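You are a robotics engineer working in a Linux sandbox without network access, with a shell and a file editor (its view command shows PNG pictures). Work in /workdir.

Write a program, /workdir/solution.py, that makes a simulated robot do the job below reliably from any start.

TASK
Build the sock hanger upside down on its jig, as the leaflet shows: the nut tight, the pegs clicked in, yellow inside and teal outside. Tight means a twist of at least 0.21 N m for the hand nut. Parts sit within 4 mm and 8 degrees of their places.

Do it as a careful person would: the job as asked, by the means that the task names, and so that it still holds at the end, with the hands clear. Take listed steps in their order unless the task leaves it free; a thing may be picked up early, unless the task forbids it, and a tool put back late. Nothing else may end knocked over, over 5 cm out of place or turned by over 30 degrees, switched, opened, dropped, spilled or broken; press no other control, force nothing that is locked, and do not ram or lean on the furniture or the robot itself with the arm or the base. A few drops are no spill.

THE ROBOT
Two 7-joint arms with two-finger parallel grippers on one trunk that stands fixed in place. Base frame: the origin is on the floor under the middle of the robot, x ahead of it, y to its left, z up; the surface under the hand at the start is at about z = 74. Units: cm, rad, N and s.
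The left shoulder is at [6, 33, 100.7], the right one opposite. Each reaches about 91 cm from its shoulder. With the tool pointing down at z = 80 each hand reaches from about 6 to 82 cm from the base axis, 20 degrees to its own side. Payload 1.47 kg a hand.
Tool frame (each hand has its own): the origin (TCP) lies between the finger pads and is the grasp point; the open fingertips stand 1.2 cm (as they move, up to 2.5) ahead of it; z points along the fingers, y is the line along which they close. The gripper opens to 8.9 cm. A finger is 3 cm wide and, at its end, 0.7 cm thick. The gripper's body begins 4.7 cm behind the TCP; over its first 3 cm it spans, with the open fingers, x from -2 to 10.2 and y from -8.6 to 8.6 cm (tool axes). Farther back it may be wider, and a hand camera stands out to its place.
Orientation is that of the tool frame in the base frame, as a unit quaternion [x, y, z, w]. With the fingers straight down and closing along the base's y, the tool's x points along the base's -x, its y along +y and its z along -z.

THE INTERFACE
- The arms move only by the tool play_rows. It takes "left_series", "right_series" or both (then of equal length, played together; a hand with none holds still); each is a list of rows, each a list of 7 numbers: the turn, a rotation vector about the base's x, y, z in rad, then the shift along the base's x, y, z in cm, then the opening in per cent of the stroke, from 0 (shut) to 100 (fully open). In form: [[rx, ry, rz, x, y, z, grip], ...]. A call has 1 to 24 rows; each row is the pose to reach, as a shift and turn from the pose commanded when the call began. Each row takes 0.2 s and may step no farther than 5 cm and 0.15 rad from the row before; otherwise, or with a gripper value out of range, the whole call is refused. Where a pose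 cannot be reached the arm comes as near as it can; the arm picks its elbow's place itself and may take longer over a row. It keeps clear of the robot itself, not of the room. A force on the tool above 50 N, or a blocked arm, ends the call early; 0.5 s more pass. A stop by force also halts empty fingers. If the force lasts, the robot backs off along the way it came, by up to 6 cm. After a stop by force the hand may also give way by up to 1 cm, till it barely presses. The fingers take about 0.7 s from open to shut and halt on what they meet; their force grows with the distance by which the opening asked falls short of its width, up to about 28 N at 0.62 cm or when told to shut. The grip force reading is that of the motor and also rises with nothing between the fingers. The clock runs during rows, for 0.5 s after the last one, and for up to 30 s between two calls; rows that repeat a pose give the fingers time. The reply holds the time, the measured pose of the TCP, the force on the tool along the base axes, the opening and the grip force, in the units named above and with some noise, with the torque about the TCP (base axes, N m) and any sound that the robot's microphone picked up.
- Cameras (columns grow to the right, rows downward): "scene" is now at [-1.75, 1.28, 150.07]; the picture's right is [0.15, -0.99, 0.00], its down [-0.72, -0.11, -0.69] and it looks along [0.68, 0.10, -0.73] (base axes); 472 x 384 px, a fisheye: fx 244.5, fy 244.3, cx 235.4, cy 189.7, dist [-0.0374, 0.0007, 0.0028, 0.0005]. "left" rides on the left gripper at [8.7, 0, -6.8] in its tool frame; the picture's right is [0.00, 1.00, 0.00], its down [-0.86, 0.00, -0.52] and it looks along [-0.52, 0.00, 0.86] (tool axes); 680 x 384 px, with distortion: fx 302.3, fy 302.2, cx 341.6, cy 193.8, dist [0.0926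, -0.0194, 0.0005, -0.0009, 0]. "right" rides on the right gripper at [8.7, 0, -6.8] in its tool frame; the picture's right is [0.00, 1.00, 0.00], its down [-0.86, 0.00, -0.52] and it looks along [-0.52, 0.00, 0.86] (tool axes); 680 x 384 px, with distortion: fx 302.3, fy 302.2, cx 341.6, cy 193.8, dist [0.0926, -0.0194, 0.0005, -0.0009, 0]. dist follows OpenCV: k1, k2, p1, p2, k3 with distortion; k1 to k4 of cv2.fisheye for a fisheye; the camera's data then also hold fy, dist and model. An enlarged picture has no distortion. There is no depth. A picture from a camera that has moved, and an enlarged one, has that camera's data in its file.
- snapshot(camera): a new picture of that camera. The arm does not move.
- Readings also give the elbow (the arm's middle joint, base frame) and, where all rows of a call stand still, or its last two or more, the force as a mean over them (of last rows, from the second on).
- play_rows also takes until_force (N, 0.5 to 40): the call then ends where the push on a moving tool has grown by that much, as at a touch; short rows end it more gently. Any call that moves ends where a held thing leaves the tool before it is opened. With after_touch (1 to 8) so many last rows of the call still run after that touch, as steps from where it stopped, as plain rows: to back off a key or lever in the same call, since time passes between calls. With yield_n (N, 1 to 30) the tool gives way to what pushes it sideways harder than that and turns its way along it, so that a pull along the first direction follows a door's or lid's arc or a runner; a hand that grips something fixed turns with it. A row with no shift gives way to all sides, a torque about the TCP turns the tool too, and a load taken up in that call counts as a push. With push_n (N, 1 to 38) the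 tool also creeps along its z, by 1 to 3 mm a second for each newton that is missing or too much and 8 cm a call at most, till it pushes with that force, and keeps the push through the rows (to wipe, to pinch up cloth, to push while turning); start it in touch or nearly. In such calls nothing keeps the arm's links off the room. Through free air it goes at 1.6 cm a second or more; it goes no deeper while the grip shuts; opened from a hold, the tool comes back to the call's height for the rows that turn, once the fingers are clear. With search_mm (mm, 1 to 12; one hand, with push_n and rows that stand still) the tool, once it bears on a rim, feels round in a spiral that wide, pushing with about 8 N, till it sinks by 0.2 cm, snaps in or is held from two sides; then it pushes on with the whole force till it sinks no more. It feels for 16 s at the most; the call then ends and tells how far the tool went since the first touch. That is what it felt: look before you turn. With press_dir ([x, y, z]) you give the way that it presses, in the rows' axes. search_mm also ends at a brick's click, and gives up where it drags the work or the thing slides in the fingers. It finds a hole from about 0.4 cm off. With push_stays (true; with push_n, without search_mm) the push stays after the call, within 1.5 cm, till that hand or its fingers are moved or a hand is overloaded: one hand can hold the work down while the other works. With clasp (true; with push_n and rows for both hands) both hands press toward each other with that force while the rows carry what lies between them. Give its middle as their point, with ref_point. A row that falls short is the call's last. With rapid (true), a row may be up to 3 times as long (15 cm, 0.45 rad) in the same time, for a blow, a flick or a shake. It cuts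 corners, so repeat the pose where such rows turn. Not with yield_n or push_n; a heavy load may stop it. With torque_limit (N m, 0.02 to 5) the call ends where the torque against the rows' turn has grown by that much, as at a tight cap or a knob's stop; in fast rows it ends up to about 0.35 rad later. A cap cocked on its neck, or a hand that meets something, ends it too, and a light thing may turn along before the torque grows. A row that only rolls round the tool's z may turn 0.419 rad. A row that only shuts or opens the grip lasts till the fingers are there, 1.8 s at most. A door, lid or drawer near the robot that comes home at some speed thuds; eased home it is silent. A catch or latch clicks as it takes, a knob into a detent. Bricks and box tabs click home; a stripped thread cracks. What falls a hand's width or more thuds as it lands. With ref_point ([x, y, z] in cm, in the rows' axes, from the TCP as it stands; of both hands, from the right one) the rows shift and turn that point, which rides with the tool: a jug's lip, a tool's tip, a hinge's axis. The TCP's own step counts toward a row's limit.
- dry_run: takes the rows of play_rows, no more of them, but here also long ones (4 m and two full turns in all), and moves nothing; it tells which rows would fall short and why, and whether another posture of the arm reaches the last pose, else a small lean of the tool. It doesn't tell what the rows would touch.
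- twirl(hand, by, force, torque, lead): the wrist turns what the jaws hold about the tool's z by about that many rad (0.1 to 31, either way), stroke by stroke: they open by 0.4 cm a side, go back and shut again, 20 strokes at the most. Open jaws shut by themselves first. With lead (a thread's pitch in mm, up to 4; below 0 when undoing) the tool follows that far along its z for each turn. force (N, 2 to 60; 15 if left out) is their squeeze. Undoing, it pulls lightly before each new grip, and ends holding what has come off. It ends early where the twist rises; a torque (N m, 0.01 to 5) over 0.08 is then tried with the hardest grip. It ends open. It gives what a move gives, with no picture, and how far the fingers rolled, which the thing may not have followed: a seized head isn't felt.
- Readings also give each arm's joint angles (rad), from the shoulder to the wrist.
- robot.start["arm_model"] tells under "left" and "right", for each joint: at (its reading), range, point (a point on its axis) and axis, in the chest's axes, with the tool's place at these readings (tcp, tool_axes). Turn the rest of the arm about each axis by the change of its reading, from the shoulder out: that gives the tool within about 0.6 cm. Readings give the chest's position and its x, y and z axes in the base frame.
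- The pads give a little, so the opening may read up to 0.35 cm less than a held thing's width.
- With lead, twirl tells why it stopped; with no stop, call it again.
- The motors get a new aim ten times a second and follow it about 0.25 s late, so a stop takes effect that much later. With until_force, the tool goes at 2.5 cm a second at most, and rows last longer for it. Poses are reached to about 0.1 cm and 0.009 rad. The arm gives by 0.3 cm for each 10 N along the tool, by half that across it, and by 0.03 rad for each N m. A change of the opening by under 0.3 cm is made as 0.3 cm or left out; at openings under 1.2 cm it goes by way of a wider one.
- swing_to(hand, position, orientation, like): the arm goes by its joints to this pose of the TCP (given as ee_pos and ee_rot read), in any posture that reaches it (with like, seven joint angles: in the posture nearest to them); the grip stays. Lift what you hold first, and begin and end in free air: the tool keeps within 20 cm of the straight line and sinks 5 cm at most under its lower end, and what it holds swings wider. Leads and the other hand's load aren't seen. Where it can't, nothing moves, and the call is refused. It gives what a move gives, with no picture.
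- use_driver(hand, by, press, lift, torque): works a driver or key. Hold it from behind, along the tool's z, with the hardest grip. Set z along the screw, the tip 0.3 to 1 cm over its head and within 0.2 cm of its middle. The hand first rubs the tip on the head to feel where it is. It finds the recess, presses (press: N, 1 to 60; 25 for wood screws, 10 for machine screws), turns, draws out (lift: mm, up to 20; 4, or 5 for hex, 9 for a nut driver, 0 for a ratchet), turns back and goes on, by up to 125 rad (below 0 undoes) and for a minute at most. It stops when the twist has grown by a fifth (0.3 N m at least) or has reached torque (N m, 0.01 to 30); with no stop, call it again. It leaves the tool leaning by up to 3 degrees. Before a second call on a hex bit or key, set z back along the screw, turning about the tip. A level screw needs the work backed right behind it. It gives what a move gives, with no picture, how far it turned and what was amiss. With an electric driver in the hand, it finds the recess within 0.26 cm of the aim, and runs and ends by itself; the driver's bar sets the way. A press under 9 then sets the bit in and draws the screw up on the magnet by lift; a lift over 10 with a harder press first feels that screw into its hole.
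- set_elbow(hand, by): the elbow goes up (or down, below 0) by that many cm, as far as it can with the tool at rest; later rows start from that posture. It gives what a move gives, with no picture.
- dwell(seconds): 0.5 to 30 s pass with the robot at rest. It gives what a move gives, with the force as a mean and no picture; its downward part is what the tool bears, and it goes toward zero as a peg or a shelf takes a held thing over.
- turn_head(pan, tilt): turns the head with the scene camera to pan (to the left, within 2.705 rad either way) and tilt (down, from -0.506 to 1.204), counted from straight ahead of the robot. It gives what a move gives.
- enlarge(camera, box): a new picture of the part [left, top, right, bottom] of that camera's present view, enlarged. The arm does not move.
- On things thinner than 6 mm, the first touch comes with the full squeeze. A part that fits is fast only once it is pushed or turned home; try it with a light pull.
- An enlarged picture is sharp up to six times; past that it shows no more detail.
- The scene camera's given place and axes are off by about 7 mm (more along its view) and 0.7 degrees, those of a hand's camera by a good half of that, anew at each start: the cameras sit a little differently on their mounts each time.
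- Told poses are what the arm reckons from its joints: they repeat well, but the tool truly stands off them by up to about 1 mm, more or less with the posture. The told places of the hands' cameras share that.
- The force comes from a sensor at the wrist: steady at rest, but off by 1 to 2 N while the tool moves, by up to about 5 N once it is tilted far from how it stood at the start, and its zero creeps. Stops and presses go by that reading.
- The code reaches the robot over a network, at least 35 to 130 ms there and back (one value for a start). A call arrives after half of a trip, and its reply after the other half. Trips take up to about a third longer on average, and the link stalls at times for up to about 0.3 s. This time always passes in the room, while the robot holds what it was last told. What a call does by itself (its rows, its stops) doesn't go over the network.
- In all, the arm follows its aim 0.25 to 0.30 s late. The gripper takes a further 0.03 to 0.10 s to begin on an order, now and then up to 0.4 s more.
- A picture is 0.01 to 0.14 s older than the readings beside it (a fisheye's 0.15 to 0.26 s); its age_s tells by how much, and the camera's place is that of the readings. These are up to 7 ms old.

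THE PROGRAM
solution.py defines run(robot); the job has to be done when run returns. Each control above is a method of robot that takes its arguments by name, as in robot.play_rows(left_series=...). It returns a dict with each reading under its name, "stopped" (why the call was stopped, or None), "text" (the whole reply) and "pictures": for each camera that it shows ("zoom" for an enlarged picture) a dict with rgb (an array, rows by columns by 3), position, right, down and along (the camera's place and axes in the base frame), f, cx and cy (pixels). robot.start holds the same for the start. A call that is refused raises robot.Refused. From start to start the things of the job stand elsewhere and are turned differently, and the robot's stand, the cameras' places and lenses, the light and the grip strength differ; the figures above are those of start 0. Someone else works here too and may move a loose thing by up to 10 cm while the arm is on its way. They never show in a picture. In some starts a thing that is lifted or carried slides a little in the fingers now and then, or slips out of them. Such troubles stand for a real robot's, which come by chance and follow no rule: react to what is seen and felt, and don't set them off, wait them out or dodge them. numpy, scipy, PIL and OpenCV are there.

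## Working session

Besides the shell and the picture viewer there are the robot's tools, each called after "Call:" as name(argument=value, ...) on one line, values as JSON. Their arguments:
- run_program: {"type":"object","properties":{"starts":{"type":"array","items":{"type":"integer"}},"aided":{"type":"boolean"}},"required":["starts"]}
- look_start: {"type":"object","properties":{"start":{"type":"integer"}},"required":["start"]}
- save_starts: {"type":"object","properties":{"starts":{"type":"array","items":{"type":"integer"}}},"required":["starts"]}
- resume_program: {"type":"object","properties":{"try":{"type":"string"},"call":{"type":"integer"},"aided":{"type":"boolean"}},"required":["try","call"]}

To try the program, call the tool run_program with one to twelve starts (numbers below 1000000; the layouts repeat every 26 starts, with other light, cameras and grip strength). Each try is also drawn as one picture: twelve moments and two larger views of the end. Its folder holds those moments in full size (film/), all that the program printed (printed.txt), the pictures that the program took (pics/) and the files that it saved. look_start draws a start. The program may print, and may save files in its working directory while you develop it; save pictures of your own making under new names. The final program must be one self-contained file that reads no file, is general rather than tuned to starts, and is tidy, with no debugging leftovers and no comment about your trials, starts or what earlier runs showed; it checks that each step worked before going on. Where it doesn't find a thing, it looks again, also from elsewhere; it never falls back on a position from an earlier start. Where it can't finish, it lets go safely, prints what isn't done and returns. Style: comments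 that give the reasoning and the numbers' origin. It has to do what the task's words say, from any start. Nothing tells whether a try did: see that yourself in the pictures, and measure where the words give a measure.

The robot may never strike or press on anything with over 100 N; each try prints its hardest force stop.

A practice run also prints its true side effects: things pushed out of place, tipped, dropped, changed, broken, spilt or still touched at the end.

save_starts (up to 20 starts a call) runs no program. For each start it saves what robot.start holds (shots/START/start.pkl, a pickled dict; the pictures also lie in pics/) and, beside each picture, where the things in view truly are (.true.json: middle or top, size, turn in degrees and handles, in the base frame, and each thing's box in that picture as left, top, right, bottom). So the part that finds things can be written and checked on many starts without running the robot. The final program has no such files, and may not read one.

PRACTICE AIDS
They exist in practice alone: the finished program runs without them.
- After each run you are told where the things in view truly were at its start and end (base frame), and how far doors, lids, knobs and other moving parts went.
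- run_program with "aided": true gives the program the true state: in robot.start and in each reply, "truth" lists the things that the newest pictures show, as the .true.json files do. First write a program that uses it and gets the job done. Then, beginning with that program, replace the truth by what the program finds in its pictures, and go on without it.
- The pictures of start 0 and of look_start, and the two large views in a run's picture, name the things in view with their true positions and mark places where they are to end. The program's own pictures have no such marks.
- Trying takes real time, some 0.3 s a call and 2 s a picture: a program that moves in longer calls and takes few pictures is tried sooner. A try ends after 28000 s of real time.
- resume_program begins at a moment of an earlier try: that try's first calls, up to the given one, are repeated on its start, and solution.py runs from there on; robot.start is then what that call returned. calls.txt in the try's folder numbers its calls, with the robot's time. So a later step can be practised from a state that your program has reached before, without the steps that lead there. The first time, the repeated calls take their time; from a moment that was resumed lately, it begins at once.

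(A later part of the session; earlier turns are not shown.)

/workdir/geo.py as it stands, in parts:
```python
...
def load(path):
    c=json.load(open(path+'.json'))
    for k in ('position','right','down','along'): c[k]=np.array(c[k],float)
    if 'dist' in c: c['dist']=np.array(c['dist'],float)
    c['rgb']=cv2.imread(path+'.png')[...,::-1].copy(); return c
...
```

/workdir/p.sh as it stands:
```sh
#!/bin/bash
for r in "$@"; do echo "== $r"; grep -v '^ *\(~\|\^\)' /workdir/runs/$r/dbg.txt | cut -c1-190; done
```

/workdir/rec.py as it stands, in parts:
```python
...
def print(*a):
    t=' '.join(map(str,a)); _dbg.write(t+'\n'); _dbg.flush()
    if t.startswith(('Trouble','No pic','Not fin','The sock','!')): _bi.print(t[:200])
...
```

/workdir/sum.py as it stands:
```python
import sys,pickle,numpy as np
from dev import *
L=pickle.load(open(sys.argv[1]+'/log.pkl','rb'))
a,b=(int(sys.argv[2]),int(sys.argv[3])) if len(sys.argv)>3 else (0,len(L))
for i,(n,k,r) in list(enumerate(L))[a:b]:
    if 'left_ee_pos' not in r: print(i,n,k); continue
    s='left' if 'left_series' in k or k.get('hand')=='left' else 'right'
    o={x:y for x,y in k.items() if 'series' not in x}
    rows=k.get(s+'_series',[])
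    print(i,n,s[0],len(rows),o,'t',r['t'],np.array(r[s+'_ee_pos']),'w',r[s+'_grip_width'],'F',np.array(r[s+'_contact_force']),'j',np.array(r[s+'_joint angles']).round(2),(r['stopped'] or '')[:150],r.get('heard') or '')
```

Call:
run_program(starts=[110,112,117,118,119,122,123,124,127,128,106,107], aided=true)

```text
start 110: the program ran to its end; ended at 673 s after 335 calls; force stops 0; side effects: none; picture: runs/027_start110/film.png
truly, at the start (base frame, cm): hanger arm middle [52.0, 13.6, 74.7], turned 177.0 degrees; hanger arm middle [47.6, 36.5, 74.7], turned -11.0 degrees; hanger arm middle [46.2, 23.7, 74.7], turned 70.0 degrees; hanger arm middle [36.9, 11.4, 74.7], turned -51.0 degrees; hanger arm middle [57.7, 22.8, 74.7], turned 107.0 degrees; hanger arm middle [66.1, 6.7, 74.7], turned 86.0 degrees; locking disc middle [64.0, -34.0, 74.8], turned 144.0 degrees; hand nut middle [66.0, -44.5, 74.7], turned -151.0 degrees; yellow swivel peg middle [33.8, -31.8, 78.3], turned -92.0 degrees; yellow swivel peg middle [33.7, -36.3, 78.3], turned -92.0 degrees; yellow swivel peg middle [33.5, -40.8, 78.3], turned -92.0 degrees; yellow swivel peg middle [38.0, -32.0, 78.3], turned -92.0 degrees; yellow swivel peg middle [37.9, -36.5, 78.3], turned -92.0 degrees; yellow swivel peg middle [37.7, -41.0, 78.3], turned -92.0 degrees; teal swivel peg middle [42.2, -32.1, 78.3], turned -92.0 degrees; teal swivel peg middle [42.1, -36.6, 78.3], turned -92.0 degrees
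truly, at the end (base frame, cm): hanger arm middle [42.9, -9.7, 82.4], turned -155.0 degrees; hanger arm middle [58.0, -11.3, 82.4], turned -36.0 degrees; hanger arm middle [58.9, -2.4, 82.4], turned 25.0 degrees; hanger arm middle [50.0, -14.8, 82.4], turned -95.0 degrees; hanger arm middle [51.7, 2.8, 82.4], turned 85.0 degrees; hanger arm middle [43.6, -1.0, 82.4], turned 147.0 degrees; locking disc middle [50.9, -6.0, 83.9], turned 168.0 degrees; hand nut middle [50.9, -6.0, 85.4], turned -129.0 degrees; yellow swivel peg middle [43.9, -1.2, 85.8], turned -36.0 degrees; yellow swivel peg middle [41.7, -18.6, 74.6], turned -112.0 degrees; yellow swivel peg middle [51.7, 2.4, 85.9], turned -96.0 degrees; yellow swivel peg middle [50.1, -14.5, 85.9], turned -92.0 degrees; yellow swivel peg middle [57.7, -11.1, 85.9], turned -35.0 degrees; yellow swivel peg middle [43.2, -9.6, 85.9], turned 25.0 degrees; teal swivel peg middle [42.3, -32.2, 78.3], turned -92.0 degrees; teal swivel peg middle [42.1, -36.7, 78.3], turned -92.0 degrees
Trouble: stopped in row 8 (right hand): the held thing left the tool; the commanded pose is now the measured one
Not finished: no yellow peg can be reached. Still to be fitted: 1 x yellow peg, 6 x teal peg

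start 112: the program ran to its end; ended at 496 s after 250 calls; force stops 0; side effects: none; picture: runs/027_start112/film.png
truly, at the start (base frame, cm): hanger arm middle [61.2, 14.6, 74.7], turned -109.0 degrees; hanger arm middle [74.7, 18.2, 74.7], turned 101.0 degrees; hanger arm middle [45.6, 14.5, 74.7], turned -83.0 degrees; hanger arm middle [81.3, 22.9, 74.7], turned 79.0 degrees; hanger arm middle [53.3, 34.3, 74.7], turned 109.0 degrees; hanger arm middle [69.0, 18.7, 74.7], turned 88.0 degrees; locking disc middle [82.0, -42.4, 74.8], turned -1.0 degrees; hand nut middle [61.2, -23.1, 74.7], turned 97.0 degrees; yellow swivel peg middle [54.1, -29.8, 78.3], turned -117.0 degrees; yellow swivel peg middle [52.1, -33.8, 78.3], turned -117.0 degrees; yellow swivel peg middle [50.0, -37.8, 78.3], turned -117.0 degrees; yellow swivel peg middle [57.9, -31.7, 78.3], turned -117.0 degrees; yellow swivel peg middle [55.8, -35.7, 78.3], turned -117.0 degrees; yellow swivel peg middle [53.7, -39.7, 78.3], turned -117.0 degrees; teal swivel peg middle [61.6, -33.6, 78.3], turned -117.0 degrees; teal swivel peg middle [59.5, -37.6, 78.3], turned -117.0 degrees
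truly, at the end (base frame, cm): hanger arm middle [68.7, -10.4, 82.4], turned -29.0 degrees; hanger arm middle [53.4, -1.7, 82.4], turned 151.0 degrees; hanger arm middle [61.1, -15.0, 82.4], turned -90.0 degrees; hanger arm middle [73.5, 24.3, 74.7], turned 49.0 degrees; hanger arm middle [68.7, -1.6, 82.4], turned 30.0 degrees; hanger arm middle [60.9, 2.7, 82.4], turned 91.0 degrees; locking disc middle [82.0, -42.4, 74.8], turned -1.0 degrees; yellow swivel peg middle [54.1, -29.8, 78.3], turned -117.0 degrees; yellow swivel peg middle [52.1, -33.8, 78.3], turned -117.0 degrees; yellow swivel peg middle [50.0, -37.8, 78.3], turned -117.0 degrees; yellow swivel peg middle [57.9, -31.7, 78.3], turned -117.0 degrees; yellow swivel peg middle [55.8, -35.7, 78.3], turned -117.0 degrees; yellow swivel peg middle [53.7, -39.7, 78.3], turned -117.0 degrees; teal swivel peg middle [57.5, -41.6, 78.3], turned -117.0 degrees
Trouble: stopped in row 5 (left hand): the held thing left the tool; the commanded pose is now the measured one
Not finished: no bar is to be seen. Still to be fitted: 1 x bar, 1 x disc, 1 x nut, 6 x yellow peg, 6 x teal peg

start 117: the program ran to its end; ended at 1275 s after 662 calls; force stops 0; side effects: none; picture: runs/027_start117/film.png
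truly, at the start (base frame, cm): hanger arm middle [65.7, 26.5, 74.7], turned 127.0 degrees; hanger arm middle [48.8, 17.6, 74.7], turned 172.0 degrees; hanger arm middle [45.9, 36.5, 74.7], turned 49.0 degrees; hanger arm middle [57.7, 38.2, 74.7], turned 91.0 degrees; hanger arm middle [65.5, 16.9, 74.7], turned 167.0 degrees; hanger arm middle [81.3, 6.0, 74.7], turned 105.0 degrees; locking disc middle [78.4, -27.1, 74.8], turned -159.0 degrees; hand nut middle [64.6, -38.4, 74.7], turned 136.0 degrees; yellow swivel peg middle [49.0, -17.8, 78.3], turned -118.0 degrees; yellow swivel peg middle [46.9, -21.7, 78.3], turned -118.0 degrees; yellow swivel peg middle [44.8, -25.7, 78.3], turned -118.0 degrees; yellow swivel peg middle [52.7, -19.7, 78.3], turned -118.0 degrees; yellow swivel peg middle [50.6, -23.7, 78.3], turned -118.0 degrees; yellow swivel peg middle [48.5, -27.7, 78.3], turned -118.0 degrees; teal swivel peg middle [56.4, -21.7, 78.3], turned -118.0 degrees; teal swivel peg middle [54.3, -25.7, 78.3], turned -118.0 degrees
truly, at the end (base frame, cm): hanger arm middle [61.0, -9.9, 82.4], turned -89.0 degrees; hanger arm middle [53.1, 3.0, 82.4], turned 153.0 degrees; hanger arm middle [68.3, 3.7, 82.4], turned 34.0 degrees; hanger arm middle [53.2, -5.6, 82.4], turned -150.0 degrees; hanger arm middle [68.7, -5.3, 82.4], turned -28.0 degrees; hanger arm middle [60.5, 7.7, 82.4], turned 94.0 degrees; locking disc middle [61.0, -1.0, 83.9], turned -130.0 degrees; hand nut middle [60.9, -1.1, 85.4], turned 164.0 degrees; yellow swivel peg middle [61.0, -9.6, 85.9], turned -88.0 degrees; yellow swivel peg middle [53.4, 2.9, 85.9], turned -29.0 degrees; yellow swivel peg middle [68.0, 3.5, 85.8], turned -146.0 degrees; yellow swivel peg middle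 [68.4, -5.1, 85.9], turned -28.0 degrees; yellow swivel peg middle [53.5, -5.4, 85.9], turned -150.0 degrees; teal swivel peg middle [56.3, -21.7, 78.3], turned -118.0 degrees; teal swivel peg middle [60.1, 13.4, 85.9], turned -86.0 degrees; teal swivel peg middle [61.1, -15.6, 85.9], turned -89.0 degrees
Trouble: a pose is out of reach
No picture from there: a pose is out of reach
No picture from there: a pose is out of reach
No picture from there: a pose is out of reach
No picture from there: a pose is out of reach
No picture from there: the robot refused a move: row 1 steps farther than a row can; nothing moved
No picture from there: a pose is out of reach
No picture from there: a pose is out of reach
Not finished: no teal peg can be reached. Still to be fitted: 1 x teal peg

start 118: the program ran to its end; ended at 857 s after 509 calls; force stops 0; side effects: none; picture: runs/027_start118/film.png
truly, at the start (base frame, cm): hanger arm middle [46.8, 21.0, 74.7], turned 108.0 degrees; hanger arm middle [48.9, 5.2, 74.7], turned -124.0 degrees; hanger arm middle [56.5, 21.9, 74.7], turned 107.0 degrees; hanger arm middle [62.6, 19.1, 74.7], turned 94.0 degrees; hanger arm middle [66.8, 22.9, 74.7], turned 98.0 degrees; hanger arm middle [84.0, 16.1, 74.7], turned 47.0 degrees; locking disc middle [77.8, -27.0, 74.8], turned 101.0 degrees; hand nut middle [67.7, -27.4, 74.7], turned -58.0 degrees; yellow swivel peg middle [48.3, -34.1, 78.3], turned -103.0 degrees; yellow swivel peg middle [47.3, -38.5, 78.3], turned -103.0 degrees; yellow swivel peg middle [46.3, -42.9, 78.3], turned -103.0 degrees; yellow swivel peg middle [52.4, -35.0, 78.3], turned -103.0 degrees; yellow swivel peg middle [51.4, -39.4, 78.3], turned -103.0 degrees; yellow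 swivel peg middle [50.4, -43.8, 78.3], turned -103.0 degrees; teal swivel peg middle [56.5, -35.9, 78.3], turned -103.0 degrees; teal swivel peg middle [55.5, -40.3, 78.3], turned -103.0 degrees
truly, at the end (base frame, cm): hanger arm middle [60.9, -2.2, 82.4], turned 91.0 degrees; hanger arm middle [53.1, -15.3, 82.4], turned -151.0 degrees; hanger arm middle [60.4, -19.8, 82.4], turned -93.0 degrees; hanger arm middle [68.2, -15.8, 82.4], turned -34.0 degrees; hanger arm middle [68.6, -6.7, 82.4], turned 30.0 degrees; hanger arm middle [53.2, -6.5, 82.4], turned 151.0 degrees; locking disc middle [60.9, -11.0, 83.9], turned 122.0 degrees; hand nut middle [60.9, -11.0, 85.4], turned -64.0 degrees; yellow swivel peg middle [60.5, -19.5, 85.9], turned -91.0 degrees; yellow swivel peg middle [53.6, -6.7, 85.9], turned -32.0 degrees; yellow swivel peg middle [53.4, -15.1, 85.9], turned -151.0 degrees; yellow swivel peg middle [68.3, -6.8, 85.9], turned -151.0 degrees; yellow swivel peg middle [67.9, -15.6, 85.9], turned -34.0 degrees; teal swivel peg middle [48.2, -18.0, 85.9], turned -150.0 degrees; teal swivel peg middle [73.4, -3.8, 85.9], turned -150.0 degrees; teal swivel peg middle [60.1, -25.5, 85.9], turned -93.0 degrees
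The sock hanger is built.

start 119: the program ran to its end; ended at 845 s after 476 calls; force stops 0; side effects: none; picture: runs/027_start119/film.png
truly, at the start (base frame, cm): hanger arm middle [61.1, 28.3, 74.7], turned -27.0 degrees; hanger arm middle [63.3, -15.5, 74.7], turned -87.0 degrees; hanger arm middle [61.7, 17.4, 74.7], turned 5.0 degrees; hanger arm middle [45.2, 21.0, 74.7], turned 69.0 degrees; hanger arm middle [53.4, 5.9, 74.7], turned 159.0 degrees; hanger arm middle [35.0, 18.6, 74.7], turned -70.0 degrees; locking disc middle [61.1, -37.0, 74.8], turned 103.0 degrees; hand nut middle [70.8, -48.3, 74.7], turned 91.0 degrees; yellow swivel peg middle [35.4, -35.3, 78.3], turned -71.0 degrees; yellow swivel peg middle [36.8, -39.6, 78.3], turned -71.0 degrees; yellow swivel peg middle [38.3, -43.8, 78.3], turned -71.0 degrees; yellow swivel peg middle [39.3, -33.9, 78.3], turned -71.0 degrees; yellow swivel peg middle [40.8, -38.2, 78.3], turned -71.0 degrees; yellow swivel peg middle [42.3, -42.4, 78.3], turned -71.0 degrees; teal swivel peg middle [43.3, -32.6, 78.3], turned -71.0 degrees; teal swivel peg middle [44.8, -36.8, 78.3], turned -71.0 degrees
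truly, at the end (base frame, cm): hanger arm middle [38.2, -15.5, 82.4], turned -150.0 degrees; hanger arm middle [45.9, -2.3, 82.4], turned 91.0 degrees; hanger arm middle [53.4, -15.9, 82.4], turned -33.0 degrees; hanger arm middle [53.6, -6.8, 82.4], turned 30.0 degrees; hanger arm middle [38.3, -6.7, 82.4], turned 151.0 degrees; hanger arm middle [45.8, -19.9, 82.4], turned -91.0 degrees; locking disc middle [46.0, -11.1, 83.9], turned 129.0 degrees; hand nut middle [45.9, -11.1, 85.4], turned 113.0 degrees; yellow swivel peg middle [38.6, -6.8, 85.9], turned -31.0 degrees; yellow swivel peg middle [38.5, -15.3, 85.9], turned -150.0 degrees; yellow swivel peg middle [45.9, -2.7, 85.9], turned -91.0 degrees; yellow swivel peg middle [45.8, -19.6, 85.9], turned -90.0 degrees; yellow swivel peg middle [53.1, -15.7, 85.9], turned -33.0 degrees; yellow swivel peg middle [53.3, -6.9, 85.9], turned 29.0 degrees; teal swivel peg middle [58.1, -19.0, 85.9], turned -33.0 degrees; teal swivel peg middle [33.3, -18.3, 85.9], turned 30.0 degrees
The sock hanger is built.

start 122: the program ran to its end; ended at 861 s after 510 calls; force stops 0; side effects: none; picture: runs/027_start122/film.png
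truly, at the start (base frame, cm): hanger arm middle [65.3, 22.1, 74.7], turned 3.0 degrees; hanger arm middle [49.0, 22.5, 74.7], turned -51.0 degrees; hanger arm middle [51.8, 42.1, 74.7], turned -95.0 degrees; hanger arm middle [82.5, 37.1, 74.7], turned 55.0 degrees; hanger arm middle [70.3, 37.7, 74.7], turned -135.0 degrees; hanger arm middle [77.8, 23.1, 74.7], turned -112.0 degrees; locking disc middle [76.0, -23.9, 74.8], turned 29.0 degrees; hand nut middle [59.7, -35.8, 74.7], turned 162.0 degrees; yellow swivel peg middle [53.3, -15.9, 78.3], turned -114.0 degrees; yellow swivel peg middle [51.5, -20.0, 78.3], turned -114.0 degrees; yellow swivel peg middle [49.7, -24.2, 78.3], turned -114.0 degrees; yellow swivel peg middle [57.1, -17.6, 78.3], turned -114.0 degrees; yellow swivel peg middle [55.3, -21.7, 78.3], turned -114.0 degrees; yellow swivel peg middle [53.5, -25.9, 78.3], turned -114.0 degrees; teal swivel peg middle [61.0, -19.3, 78.3], turned -114.0 degrees; teal swivel peg middle [59.2, -23.5, 78.3], turned -114.0 degrees
truly, at the end (base frame, cm): hanger arm middle [61.0, -4.9, 82.4], turned -89.0 degrees; hanger arm middle [60.5, 12.8, 82.4], turned 94.0 degrees; hanger arm middle [53.0, 8.1, 82.4], turned 154.0 degrees; hanger arm middle [68.6, -0.2, 82.4], turned -28.0 degrees; hanger arm middle [68.4, 8.7, 82.4], turned 33.0 degrees; hanger arm middle [53.4, -0.7, 82.4], turned -147.0 degrees; locking disc middle [60.9, 4.0, 83.9], turned 31.0 degrees; hand nut middle [60.9, 4.0, 85.4], turned -172.0 degrees; yellow swivel peg middle [68.1, 8.5, 85.9], turned -148.0 degrees; yellow swivel peg middle [53.7, -0.5, 85.9], turned -147.0 degrees; yellow swivel peg middle [60.5, 12.4, 85.9], turned -88.0 degrees; yellow swivel peg middle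 [68.3, 0.0, 85.9], turned -27.0 degrees; yellow swivel peg middle [53.4, 7.9, 85.9], turned -29.0 degrees; teal swivel peg middle [73.1, 11.7, 85.9], turned -148.0 degrees; teal swivel peg middle [73.6, -2.8, 85.9], turned -29.0 degrees; teal swivel peg middle [48.6, -3.8, 85.9], turned -148.0 degrees
The sock hanger is built.

start 123: the program ran to its end; ended at 909 s after 548 calls; force stops 0; side effects: none; picture: runs/027_start123/film.png
truly, at the start (base frame, cm): hanger arm middle [58.8, 16.0, 74.7], turned 36.0 degrees; hanger arm middle [49.9, 28.0, 74.7], turned 19.0 degrees; hanger arm middle [42.8, -7.4, 74.7], turned -86.0 degrees; hanger arm middle [47.4, 11.3, 74.7], turned -95.0 degrees; hanger arm middle [62.1, 30.6, 74.7], turned -91.0 degrees; hanger arm middle [88.5, 12.7, 74.7], turned -165.0 degrees; locking disc middle [75.9, -35.4, 74.8], turned -108.0 degrees; hand nut middle [45.1, -21.9, 74.7], turned 116.0 degrees; yellow swivel peg middle [50.8, -28.1, 78.3], turned -103.0 degrees; yellow swivel peg middle [49.7, -32.5, 78.3], turned -103.0 degrees; yellow swivel peg middle [48.7, -36.9, 78.3], turned -103.0 degrees; yellow swivel peg middle [54.9, -29.1, 78.3], turned -103.0 degrees; yellow swivel peg middle [53.8, -33.5, 78.3], turned -103.0 degrees; yellow swivel peg middle [52.8, -37.9, 78.3], turned -103.0 degrees; teal swivel peg middle [58.9, -30.1, 78.3], turned -103.0 degrees; teal swivel peg middle [57.9, -34.4, 78.3], turned -103.0 degrees
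truly, at the end (base frame, cm): hanger arm middle [61.1, 2.9, 82.4], turned 90.0 degrees; hanger arm middle [68.8, -1.7, 82.4], turned 29.0 degrees; hanger arm middle [53.4, -1.5, 82.4], turned 151.0 degrees; hanger arm middle [61.0, -14.7, 82.4], turned -90.0 degrees; hanger arm middle [68.6, -10.5, 82.4], turned -31.0 degrees; hanger arm middle [53.2, -10.1, 82.4], turned -151.0 degrees; locking disc middle [61.1, -5.9, 83.9], turned -80.0 degrees; hand nut middle [61.1, -5.9, 85.4], turned 109.0 degrees; yellow swivel peg middle [68.3, -10.3, 85.9], turned -30.0 degrees; yellow swivel peg middle [61.1, 2.6, 85.9], turned -90.0 degrees; yellow swivel peg middle [53.7, -1.7, 85.9], turned -32.0 degrees; yellow swivel peg middle [68.5, -1.8, 85.9], turned -152.0 degrees; yellow swivel peg middle [53.5, -10.0, 85.9], turned -152.0 degrees; teal swivel peg middle [73.7, 1.1, 85.9], turned -152.0 degrees; teal swivel peg middle [61.0, -20.4, 85.9], turned -90.0 degrees; teal swivel peg middle [48.2, -12.9, 85.9], turned -152.0 degrees
The sock hanger is built.

start 124: the program ran to its end; ended at 1159 s after 620 calls; force stops 0; side effects: none; picture: runs/027_start124/film.png
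truly, at the start (base frame, cm): hanger arm middle [46.6, 25.5, 74.7], turned 66.0 degrees; hanger arm middle [52.8, 35.3, 74.7], turned 89.0 degrees; hanger arm middle [65.8, 23.7, 74.7], turned 98.0 degrees; hanger arm middle [58.8, 28.2, 74.7], turned 97.0 degrees; hanger arm middle [77.4, 31.0, 74.7], turned 165.0 degrees; hanger arm middle [75.4, 18.1, 74.7], turned 126.0 degrees; locking disc middle [49.3, -38.8, 74.8], turned 55.0 degrees; hand nut middle [86.6, -19.3, 74.7], turned -9.0 degrees; yellow swivel peg middle [51.6, -10.0, 78.3], turned -109.0 degrees; yellow swivel peg middle [50.1, -14.2, 78.3], turned -109.0 degrees; yellow swivel peg middle [48.6, -18.5, 78.3], turned -109.0 degrees; yellow swivel peg middle [55.5, -11.4, 78.3], turned -109.0 degrees; yellow swivel peg middle [54.1, -15.6, 78.3], turned -109.0 degrees; yellow swivel peg middle [52.6, -19.9, 78.3], turned -109.0 degrees; teal swivel peg middle [59.5, -12.7, 78.3], turned -109.0 degrees; teal swivel peg middle [58.0, -17.0, 78.3], turned -109.0 degrees
truly, at the end (base frame, cm): hanger arm middle [61.0, -4.9, 82.4], turned -90.0 degrees; hanger arm middle [68.7, -0.2, 82.4], turned -28.0 degrees; hanger arm middle [60.5, 12.8, 82.4], turned 93.0 degrees; hanger arm middle [68.4, 8.5, 82.4], turned 31.0 degrees; hanger arm middle [53.2, 8.3, 82.4], turned 149.0 degrees; hanger arm middle [53.3, -0.6, 82.4], turned -149.0 degrees; locking disc middle [61.0, 4.0, 83.9], turned 88.0 degrees; hand nut middle [60.9, 3.9, 85.4], turned -10.0 degrees; yellow swivel peg middle [53.6, -0.5, 85.9], turned -150.0 degrees; yellow swivel peg middle [60.5, 12.4, 85.9], turned -87.0 degrees; yellow swivel peg middle [61.0, -4.6, 85.9], turned -86.0 degrees; yellow swivel peg middle [53.5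, 8.2, 85.9], turned -30.0 degrees; yellow swivel peg middle [68.1, 8.3, 85.8], turned -149.0 degrees; yellow swivel peg middle [68.4, 0.0, 85.9], turned -27.0 degrees; teal swivel peg middle [48.5, -3.4, 85.9], turned 31.0 degrees; teal swivel peg middle [60.2, 18.4, 85.9], turned -86.0 degrees
Not finished: no teal peg is to be seen. Still to be fitted: 1 x teal peg

start 127: the program ran to its end; ended at 751 s after 462 calls; force stops 0; side effects: none; picture: runs/027_start127/film.png
truly, at the start (base frame, cm): hanger arm middle [48.2, 59.0, 74.7], turned -19.0 degrees; hanger arm middle [40.2, 45.8, 74.7], turned 95.0 degrees; hanger arm middle [31.7, 50.8, 74.7], turned 111.0 degrees; hanger arm middle [44.7, 46.1, 74.7], turned 96.0 degrees; hanger arm middle [49.4, 45.3, 74.7], turned -80.0 degrees; hanger arm middle [65.1, 32.9, 74.7], turned -127.0 degrees; locking disc middle [71.2, -12.7, 74.8], turned 174.0 degrees; hand nut middle [31.5, 8.7, 74.7], turned -161.0 degrees; yellow swivel peg middle [42.8, 3.0, 78.3], turned -114.0 degrees; yellow swivel peg middle [41.0, -1.1, 78.3], turned -114.0 degrees; yellow swivel peg middle [39.1, -5.2, 78.3], turned -114.0 degrees; yellow swivel peg middle [46.6, 1.2, 78.3], turned -114.0 degrees; yellow swivel peg middle [44.8, -2.9, 78.3], turned -114.0 degrees; yellow swivel peg middle [42.9, -7.0, 78.3], turned -114.0 degrees; teal swivel peg middle [50.5, -0.5, 78.3], turned -114.0 degrees; teal swivel peg middle [48.6, -4.6, 78.3], turned -114.0 degrees
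truly, at the end (base frame, cm): hanger arm middle [45.8, 10.1, 82.4], turned -90.0 degrees; hanger arm middle [53.6, 23.3, 82.4], turned 31.0 degrees; hanger arm middle [38.3, 23.4, 82.4], turned 150.0 degrees; hanger arm middle [46.1, 27.7, 82.4], turned 89.0 degrees; hanger arm middle [38.0, 15.0, 82.4], turned -154.0 degrees; hanger arm middle [53.5, 14.5, 82.4], turned -29.0 degrees; locking disc middle [45.9, 18.9, 83.9], turned -159.0 degrees; hand nut middle [45.9, 18.9, 85.4], turned -137.0 degrees; yellow swivel peg middle [38.6, 23.3, 85.9], turned -31.0 degrees; yellow swivel peg middle [53.3, 23.1, 85.9], turned -150.0 degrees; yellow swivel peg middle [45.8, 10.4, 85.9], turned -90.0 degrees; yellow swivel peg middle [38.3, 15.1, 85.9], turned -152.0 degrees; yellow swivel peg middle [46.1, 27.4, 85.9], turned -94.0 degrees; yellow swivel peg middle [53.2, 14.6, 85.9], turned 150.0 degrees; teal swivel peg middle [58.4, 26.2, 85.9], turned -150.0 degrees; teal swivel peg middle [58.5, 11.7, 85.9], turned -29.0 degrees
The sock hanger is built.

start 128: the program ran to its end; ended at 971 s after 551 calls; force stops 0; side effects: none; picture: runs/027_start128/film.png
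truly, at the start (base frame, cm): hanger arm middle [41.6, 18.0, 74.7], turned 59.0 degrees; hanger arm middle [72.9, 23.4, 74.7], turned 90.0 degrees; hanger arm middle [47.1, 42.5, 74.7], turned -113.0 degrees; hanger arm middle [52.8, 24.7, 74.7], turned -122.0 degrees; hanger arm middle [61.2, 30.2, 74.7], turned -96.0 degrees; hanger arm middle [76.8, 36.9, 74.7], turned 29.0 degrees; locking disc middle [64.0, -26.5, 74.8], turned -1.0 degrees; hand nut middle [71.1, -7.3, 74.7], turned -151.0 degrees; yellow swivel peg middle [39.2, -21.8, 78.3], turned -93.0 degrees; yellow swivel peg middle [39.0, -26.3, 78.3], turned -93.0 degrees; yellow swivel peg middle [38.7, -30.8, 78.3], turned -93.0 degrees; yellow swivel peg middle [43.4, -22.1, 78.3], turned -93.0 degrees; yellow swivel peg middle [43.2, -26.5, 78.3], turned -93.0 degrees; yellow swivel peg middle [42.9, -31.0, 78.3], turned -93.0 degrees; teal swivel peg middle [47.6, -22.3, 78.3], turned -93.0 degrees; teal swivel peg middle [47.4, -26.8, 78.3], turned -93.0 degrees
truly, at the end (base frame, cm): hanger arm middle [63.4, 8.6, 82.4], turned 31.0 degrees; hanger arm middle [55.3, 12.8, 82.4], turned 95.0 degrees; hanger arm middle [47.9, 7.8, 82.4], turned 156.0 degrees; hanger arm middle [48.6, -1.0, 82.4], turned -145.0 degrees; hanger arm middle [56.3, -4.9, 82.4], turned -87.0 degrees; hanger arm middle [63.8, 0.0, 82.4], turned -26.0 degrees; locking disc middle [56.0, 4.0, 83.9], turned 32.0 degrees; hand nut middle [55.9, 4.0, 85.4], turned -116.0 degrees; yellow swivel peg middle [48.9, -0.8, 85.9], turned -145.0 degrees; yellow swivel peg middle [63.1, 8.4, 85.8], turned -150.0 degrees; yellow swivel peg middle [63.5, 0.1, 85.9], turned -27.0 degrees; yellow swivel peg middle [48.2, 7.6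, 85.9], turned -27.0 degrees; teal swivel peg middle [68.9, -2.5, 85.9], turned -27.0 degrees; teal swivel peg middle [56.6, -10.5, 85.9], turned -87.0 degrees; teal swivel peg middle [44.0, -4.3, 86.0], turned -145.0 degrees; teal swivel peg middle [68.3, 11.5, 85.8], turned -149.0 degrees
Trouble: the bar was not taken: the fingers closed to 0.0 cm
The sock hanger is built.

start 106: the program ran to its end; ended at 302 s after 254 calls; force stops 0; side effects: none; picture: runs/027_start106/film.png
truly, at the start (base frame, cm): hanger arm middle [44.6, 34.1, 74.7], turned 81.0 degrees; hanger arm middle [58.9, 34.8, 74.7], turned 84.0 degrees; hanger arm middle [59.1, 20.9, 74.7], turned 176.0 degrees; hanger arm middle [46.4, 17.9, 74.7], turned -88.0 degrees; hanger arm middle [64.9, 34.2, 74.7], turned 98.0 degrees; hanger arm middle [75.5, 28.9, 74.7], turned 96.0 degrees; locking disc middle [79.8, -31.7, 74.8], turned 163.0 degrees; hand nut middle [69.0, -40.2, 74.7], turned -50.0 degrees; yellow swivel peg middle [55.1, -13.6, 78.3], turned -84.0 degrees; yellow swivel peg middle [55.6, -18.0, 78.3], turned -84.0 degrees; yellow swivel peg middle [56.1, -22.5, 78.3], turned -84.0 degrees; yellow swivel peg middle [59.3, -13.1, 78.3], turned -84.0 degrees; yellow swivel peg middle [59.8, -17.6, 78.3], turned -84.0 degrees; yellow swivel peg middle [60.2, -22.1, 78.3], turned -84.0 degrees; teal swivel peg middle [63.4, -12.7, 78.3], turned -84.0 degrees; teal swivel peg middle [63.9, -17.1, 78.3], turned -84.0 degrees
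truly, at the end (base frame, cm): hanger arm middle [68.8, -0.3, 82.4], turned -29.0 degrees; hanger arm middle [68.6, 8.5, 82.4], turned 30.0 degrees; hanger arm middle [54.8, 14.5, 82.4], turned 120.0 degrees; hanger arm middle [53.4, -0.5, 82.4], turned -149.0 degrees; hanger arm middle [61.1, -4.9, 82.4], turned -90.0 degrees; hanger arm middle [61.0, 12.9, 82.4], turned 91.0 degrees; locking disc middle [79.8, -31.7, 74.8], turned 163.0 degrees; hand nut middle [69.0, -40.2, 74.7], turned -50.0 degrees; yellow swivel peg middle [55.1, -13.6, 78.3], turned -84.0 degrees; yellow swivel peg middle [55.6, -18.0, 78.3], turned -84.0 degrees; yellow swivel peg middle [56.1, -22.5, 78.3], turned -84.0 degrees; yellow swivel peg middle [59.3, -13.1, 78.3], turned -84.0 degrees; yellow swivel peg middle [59.8, -17.6, 78.3], turned -84.0 degrees; yellow swivel peg middle [60.2, -22.1, 78.3], turned -84.0 degrees; teal swivel peg middle [63.4, -12.7, 78.3], turned -84.0 degrees; teal swivel peg middle [63.9, -17.1, 78.3], turned -84.0 degrees
re: a pose is out of reach
Trouble: a pose is out of reach
No picture from there: a pose is out of reach
No picture from there: a pose is out of reach
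No picture from there: a pose is out of reach
No picture from there: a pose is out of reach
No picture from there: a pose is out of reach
Trouble: a pose is out of reach
No picture from there: a pose is out of reach
No picture from there: a pose is out of reach
No picture from there: a pose is out of reach
No picture from there: a pose is out of reach
No picture from there: a pose is out of reach
Trouble: a pose is out of reach
No picture from there: a pose is out of reach
No picture from there: a pose is out of reach
No picture from there: a pose is out of reach
No picture from there: a pose is out of reach
No picture from there: a pose is out of reach
Trouble: a pose is out of reach
No picture from there: a pose is out of reach
No picture from there: a pose is out of reach
No picture from there: a pose is out of reach
No picture from there: a pose is out of reach
No picture from there: a pose is out of reach
Trouble: a pose is out of reach
No picture from there: a pose is out of reach
No picture from there: a pose is out of reach
No picture from there: a pose is out of reach
No picture from there: a pose is out of reach
No picture from there: a pose is out of reach
Trouble: a pose is out of reach
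No picture from there: a pose is out of reach
No picture from there: a pose is out of reach
No picture from there: a pose is out of reach
No picture from there: a pose is out of reach
No picture from there: a pose is out of reach
Trouble: a pose is out of reach
No picture from there: a pose is out of reach
No picture from there: a pose is out of reach
No picture from there: a pose is out of reach
No picture from there: a pose is out of reach
No picture from there: a pose is out of reach
Trouble: a pose is out of reach
No picture from there: a pose is out of reach
No picture from there: a pose is out of reach
No picture from there: a pose is out of reach
No picture from there: a pose is out of reach
No picture from there: a pose is out of reach
Trouble: a pose is out of reach
No picture from there: a pose is out of reach
No picture from there: a pose is out of reach
No picture from there: a pose is out of reach
No picture from there: a pose is out of reach
No picture from there: a pose is out of reach
Not finished: a pose is out of reach. Still to be fitted: 1 x bar, 1 x disc, 1 x nut, 6 x yellow peg, 6 x teal peg

start 107: the program ran to its end; ended at 901 s after 473 calls; force stops 0; side effects: none; picture: runs/027_start107/film.png
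truly, at the start (base frame, cm): hanger arm middle [65.6, 21.0, 74.7], turned 81.0 degrees; hanger arm middle [31.8, 35.1, 74.7], turned -136.0 degrees; hanger arm middle [43.6, 14.8, 74.7], turned 63.0 degrees; hanger arm middle [52.4, 17.3, 74.7], turned 69.0 degrees; hanger arm middle [43.0, 29.9, 74.7], turned 61.0 degrees; hanger arm middle [28.0, 12.4, 74.7], turned 122.0 degrees; locking disc middle [41.0, -43.4, 74.8], turned 125.0 degrees; hand nut middle [24.8, -47.7, 74.7], turned 59.0 degrees; yellow swivel peg middle [27.6, -25.8, 78.3], turned -96.0 degrees; yellow swivel peg middle [27.1, -30.3, 78.3], turned -96.0 degrees; yellow swivel peg middle [32.2, -21.8, 78.3], turned -96.0 degrees; yellow swivel peg middle [31.7, -26.2, 78.3], turned -96.0 degrees; yellow swivel peg middle [31.3, -30.7, 78.3], turned -96.0 degrees; teal swivel peg middle [36.4, -22.2, 78.3], turned -96.0 degrees; teal swivel peg middle [35.9, -26.6, 78.3], turned -96.0 degrees; teal swivel peg middle [35.5, -31.1, 78.3], turned -96.0 degrees
truly, at the end (base frame, cm): hanger arm middle [40.8, -14.9, 82.4], turned -90.0 degrees; hanger arm middle [33.1, -10.3, 82.4], turned -151.0 degrees; hanger arm middle [40.9, 2.7, 82.4], turned 91.0 degrees; hanger arm middle [33.3, -1.7, 82.4], turned 151.0 degrees; hanger arm middle [48.7, -1.8, 82.4], turned 30.0 degrees; hanger arm middle [48.4, -10.7, 82.4], turned -31.0 degrees; locking disc middle [41.0, -6.1, 83.9], turned -177.0 degrees; hand nut middle [40.9, -6.1, 85.4], turned 144.0 degrees; yellow swivel peg middle [33.4, -10.1, 85.9], turned -153.0 degrees; yellow swivel peg middle [40.9, 2.4, 85.9], turned -89.0 degrees; yellow swivel peg middle [48.4, -1.9, 86.0], turned -151.0 degrees; yellow swivel peg middle [40.8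, -14.6, 86.0], turned -90.0 degrees; yellow swivel peg middle [33.6, -1.8, 85.9], turned -31.0 degrees; yellow swivel peg middle [48.1, -10.5, 85.9], turned -29.0 degrees; teal swivel peg middle [28.1, -13.0, 85.9], turned -152.0 degrees; teal swivel peg middle [40.8, -20.6, 85.9], turned -90.0 degrees
The sock hanger is built.
```

```bash
cd /workdir; ./p.sh 027_start106 | head -48 | tail -14; python3 sum.py runs/027_start106 84 112 | cut -c1-260
```

```text
 down -0.01 [ 0.4 -0.2  1.5] None
 after True [60.99  3.9 ] 30.4 sag -0.02 swing [ 0.1  0.   0.  -0.  -0.4  0.2]
@ 91 bar cpu 7
pick bar left [58.93 20.8  74.7 ] 175.3 lean 0.75 open 2.9 cost 2.1 seat None t 156.0
 hold [-0.07  0.   -0.02] [ 0.001 -0.003 -0.002] [0.92 1.   1.   1.  ] True 1.21
 aim [ 0.06 -0.11  0.02] [-0.008  0.001 -0.004] hub [60.99  3.9 ] 30.4 sag -0.02
 down 0.09 [ 0.  -0.5  0.6] None
@ 106 bar cpu 12
Trouble: a pose is out of reach
No picture from there: a pose is out of reach
 inspect False [('bar', 0), ('bar', 1), ('bar', 3), ('bar', 4), ('bar', 5)] 30.4 [ 0.1  0.   0.  -0.  -0.4  0.2]
No picture from there: a pose is out of reach
 inspect False [('bar', 1), ('bar', 3), ('bar', 4), ('bar', 5), ('bar', 0)] 30.4 [ 0.1  0.   0.  -0.  -0.4  0.2]
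No picture from there: a pose is out of reach
84 play_rows l 16 {} t 142.8 [54.64  0.3  90.45] w 1.21 F [-0.1  0.1 -0.3] j [ 0.61  0.44 -0.02  1.64  0.01  1.06  1.12]  
85 play_rows l 5 {'until_force': 8} t 144.7 [54.74  0.26 87.67] w 1.21 F [ 0.1  0.1 -0.3] j [ 0.61  0.48 -0.02  1.66  0.01  1.    1.11]  
86 snapshot {'camera': 'left'}
87 play_rows l 2 {} t 145.9 [54.74  0.19 86.19] w 1.21 F [ 0.   0.1 -0.1] j [ 0.61  0.5  -0.02  1.68  0.01  0.97  1.12]  
88 play_rows l 8 {'until_force': 3} t 148.1 [54.63  0.18 84.42] w 1.21 F [ 0.4 -0.2  1.5] j [ 0.61  0.52 -0.02  1.7   0.01  0.92  1.12]  
89 play_rows l 2 {} t 149.3 [54.64  0.23 84.27] w 2.45 F [ 0.  -0.1 -0.1] j [ 0.61  0.52 -0.02  1.7   0.01  0.92  1.12]  
90 play_rows l 5 {} t 150.9 [54.66  0.2  90.29] w 2.45 F [-0.1  0.  -0.1] j [ 0.61  0.45 -0.02  1.63  0.01  1.06  1.12]  
91 snapshot {'camera': 'left'}
92 play_rows l 11 {} t 156.0 [48.79 21.57 80.43] w 2.92 F [ 0.1 -0.5  0.4] j [ 0.47  0.12 -0.22  2.49 -2.69  0.23  2.85]  
93 snapshot {'camera': 'left'}
94 play_rows l 9 {'until_force': 6} t 160.4 [51.83 21.32 77.15] w 2.92 F [ 0.4 -0.9  0.1] j [ 0.23  0.29  0.02  2.39 -2.73  0.3   2.86]  
95 play_rows l 2 {} t 161.8 [51.82 21.37 77.14] w 1.21 F [ 0.2 -0.5  0.2] j [ 0.23  0.29  0.02  2.39 -2.74  0.31  2.87]  
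96 play_rows l 1 {'until_force': 8} t 162.6 [51.72 21.38 77.42] w 1.21 F [ 0.1 -0.7  0.2] j [ 0.22  0.28  0.02  2.39 -2.74  0.29  2.87]  
97 play_rows l 2 {'until_force': 8} t 163.6 [51.71 21.41 78.45] w 1.21 F [ 0.3 -0.5  0.1] j [ 0.13  0.25  0.11  2.4  -2.71  0.28  2.82]  
98 play_rows l 18 {} t 167.9 [51.14 20.76 91.01] w 1.21 F [ 0.5 -0.2  0. ] j [ 2.1  -0.52 -2.07  2.04 -2.71 -0.54  1.65]  
99 set_elbow l 0 {'hand': 'left', 'by': 20} t 169.1 [51.08 20.68 91.02] w 1.21 F [ 0.1 -0.6  0. ] j [ 2.35 -0.36 -2.45  2.1  -2.3  -0.64  1.27]  
100 play_rows l 5 {'until_force': 8} t 171.1 [50.99 20.76 88.03] w 1.21 F [ 0.2 -0.4  0. ] j [ 2.32 -0.44 -2.43  2.13 -2.29 -0.56  1.19]  
101 snapshot {'camera': 'left'}
102 play_rows l 2 {} t 172.2 [51.02 20.54 86.03] w 1.21 F [ 0.2 -0.4  0. ] j [ 2.3  -0.51 -2.41  2.14 -2.27 -0.5   1.13]  
103 play_rows l 8 {'until_force': 3} t 174.3 [51.09 20.68 84.94] w 1.21 F [ 0.  -0.5  0.6] j [ 2.3  -0.56 -2.41  2.14 -2.28 -0.49  1.1 ] stopped in row 7 (left hand): the force on the tool changed by as much as was asked; the commanded pose now lies on the row
104 play_rows l 2 {} t 175.5 [51.09 20.69 84.94] w 2.45 F [ 0.  -0.4  0.2] j [ 2.3  -0.56 -2.41  2.14 -2.28 -0.49  1.1 ]  
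105 play_rows l 5 {} t 177.1 [51.06 20.73 90.96] w 2.45 F [ 0.2 -0.2  0. ] j [ 2.33 -0.39 -2.43  2.09 -2.31 -0.64  1.26]  
106 snapshot {'camera': 'left'}
107 play_rows l 17 {} t 181.2 [ 29.13  58.91 103.2 ] w 2.92 F [0.1 0.1 0. ] j [ 2.16 -0.1  -3.06  1.74 -3.06 -1.34  2.28]  
108 play_rows l 4 {} t 181.9 [ 28.24  59.11 103.47] w 2.92 F [ 0.1 -0.1  0. ] j [ 2.14 -0.08 -3.07  1.76 -3.06 -1.33  2.28]  
109 play_rows l 3 {} t 183.1 [ 27.03  59.49 103.8 ] w 2.92 F [ 0.  -0.3 -0.1] j [ 2.11 -0.05 -3.08  1.78 -3.05 -1.33  2.28]  
110 play_rows l 3 {} t 183.9 [ 26.74  59.62 103.89] w 2.92 F [ 0.  -0.1 -0.1] j [ 2.1  -0.05 -3.08  1.78 -3.05 -1.33  2.28]  
111 play_rows l 3 {} t 184.8 [ 26.64  59.6  103.88] w 2.92 F [ 0.  -0.1 -0.1] j [ 2.1  -0.05 -3.08  1.79 -3.05 -1.33  2.28]  
```

```bash
cd /workdir && python3 - <<'E'
import pickle
L=pickle.load(open('runs/027_start106/log.pkl','rb'))
for s in('left','right'):
    m=L[0][2]['arm_model'][s]; print(s,m['range'])
E
./p.sh 027_start117 | grep -v 'push\|hold\|stroke\|twist\|down\|socket\|aim\|after' | tail -32 | cut -c1-150
```

```text
left [[-3.05433, 3.05433], [-2.02458, 2.05949], [-3.05433, 3.05433], [-0.05236, 3.15905], [-3.05433, 3.05433], [-1.65806, 3.10669], [-3.05433, 3.05433]]
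right [[-3.05433, 3.05433], [-2.02458, 2.05949], [-3.05433, 3.05433], [-0.05236, 3.15905], [-3.05433, 3.05433], [-1.65806, 3.10669], [-3.05433, 3.05433]]
@ 414 yellow peg cpu 28
pick yellow peg right [ 44.74 -25.76  78.35] -117.4 lean 0.00 open 2.9 cost 0.0 seat 2 t 753.5
 inspect True [] 30.1 [ 0.2  1.  -0.2  0.2 -2.  -0.6]
@ 438 teal peg cpu 29
pick teal peg right [ 60.07 -23.57  78.35] -117.4 lean 0.60 open 2.9 cost 0.9 seat 0 t 791.4
 search 0.01 [-0.62 -0.39  5.69] [-0.07, 0.38, -0.16] ): it sank and bears again, or is held from two sides; the com
@ 468 teal peg cpu 30
pick teal peg right [ 57.91 -27.69  78.35] -117.8 lean 0.45 open 2.9 cost 0.7 seat 5 t 838.6
@ 491 teal peg cpu 31
pick teal peg right [ 54.2  -25.68  78.35] -117.3 lean 0.45 open 2.9 cost 0.7 seat 1 t 873.5
@ 512 teal peg cpu 32
pick teal peg right [ 52.09 -29.69  78.35] -117.1 lean 0.00 open 2.9 cost 0.0 seat 4 t 907.4
@ 535 teal peg cpu 33
pick teal peg right [ 55.75 -31.72  78.35] -116.9 lean 0.00 open 2.9 cost 0.0 seat 3 t 938.5
 search 0.12 [0.71 0.5  7.17] [-0.27, 0.08, -0.24] 
@ 557 teal peg cpu 34
Traceback (most recent call last):
  File "solution.py", line 1970, in build
    self.assemble()
  File "solution.py", line 1954, in assemble
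    self.place(*self.pick(kind))
  File "solution.py", line 2009, in _tr
    print('@',_dump(self),kind.name,'cpu %.0f'%_tm.process_time()); return _transfer(self,kind)
  File "solution.py", line 1623, in pick
    bench, plan = self.bench, self.approach(kind)
  File "solution.py", line 1608, in approach
    plan = self.plan(kind)
  File "solution.py", line 1602, in plan
    raise DeadEnd(f'no {kind.name} can be reached')
<run_path>.DeadEnd: no teal peg can be reached

Not finished: no teal peg can be reached. Still to be fitted: 1 x teal peg
```

```bash
cd /workdir && ./p.sh 027_start124 | grep -v 'push\|hold\|stroke\|twist\|down\|socket\|aim\|after' | tail -36 | cut -c1-150
```

```text
@ 347 yellow peg cpu 20
pick yellow peg right [ 55.61 -11.46  78.35] -109.1 lean 0.15 open 2.9 cost 0.9 seat 2 t 622.7
 search 0.23 [ 0.44 -0.05  7.79] [-0.13, 0.45, -0.53] 
 inspect True [] 26.5 [-0.4  1.5 -0.2  1.3 -2.6  0.2]
@ 374 teal peg cpu 23
pick teal peg right [ 56.61 -21.33  78.35] -109.2 lean 0.75 open 2.9 cost 1.1 seat 0 t 677.6
@ 399 teal peg cpu 24
pick teal peg right [ 58.05 -17.02  78.35] -109.2 lean 0.60 open 2.9 cost 0.9 seat 1 t 719.4
@ 425 teal peg cpu 25
pick teal peg right [ 62.02 -18.41  78.35] -109.1 lean 0.60 open 2.9 cost 0.9 seat 5 t 758.3
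@ 451 teal peg cpu 26
pick teal peg right [ 63.55 -14.21  78.35] -109.1 lean 0.00 open 2.9 cost 0.0 seat 4 t 798.1
@ 469 teal peg cpu 27
pick teal peg right [ 60.64 -22.68  78.35] -110.1 lean 0.00 open 2.9 cost 0.0 seat 2 t 821.9
 search 0.16 [ 1.44 -0.95  8.26] [-0.2, 0.42, -0.49] 
@ 496 teal peg cpu 28
pick teal peg right [ 59.8  -12.79  78.35] -110.1 lean 0.15 open 2.9 cost 2.1 seat 3 t 881.7
 search 0.25 [0.86 0.82 8.4 ] [-0.17, -0.06, -0.42] 
 inspect True [] 31.3 [-0.1  2.6 -1.1  2.3 -1.8  0.1]
@ 524 teal peg cpu 35
Traceback (most recent call last):
  File "solution.py", line 1970, in build
    self.assemble()
  File "solution.py", line 1954, in assemble
    self.place(*self.pick(kind))
  File "solution.py", line 2009, in _tr
    print('@',_dump(self),kind.name,'cpu %.0f'%_tm.process_time()); return _transfer(self,kind)
  File "solution.py", line 1623, in pick
    bench, plan = self.bench, self.approach(kind)
  File "solution.py", line 1608, in approach
    plan = self.plan(kind)
  File "solution.py", line 1596, in plan
    raise DeadEnd(f'no {kind.name} is to be seen')
<run_path>.DeadEnd: no teal peg is to be seen

Not finished: no teal peg is to be seen. Still to be fitted: 1 x teal peg
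```

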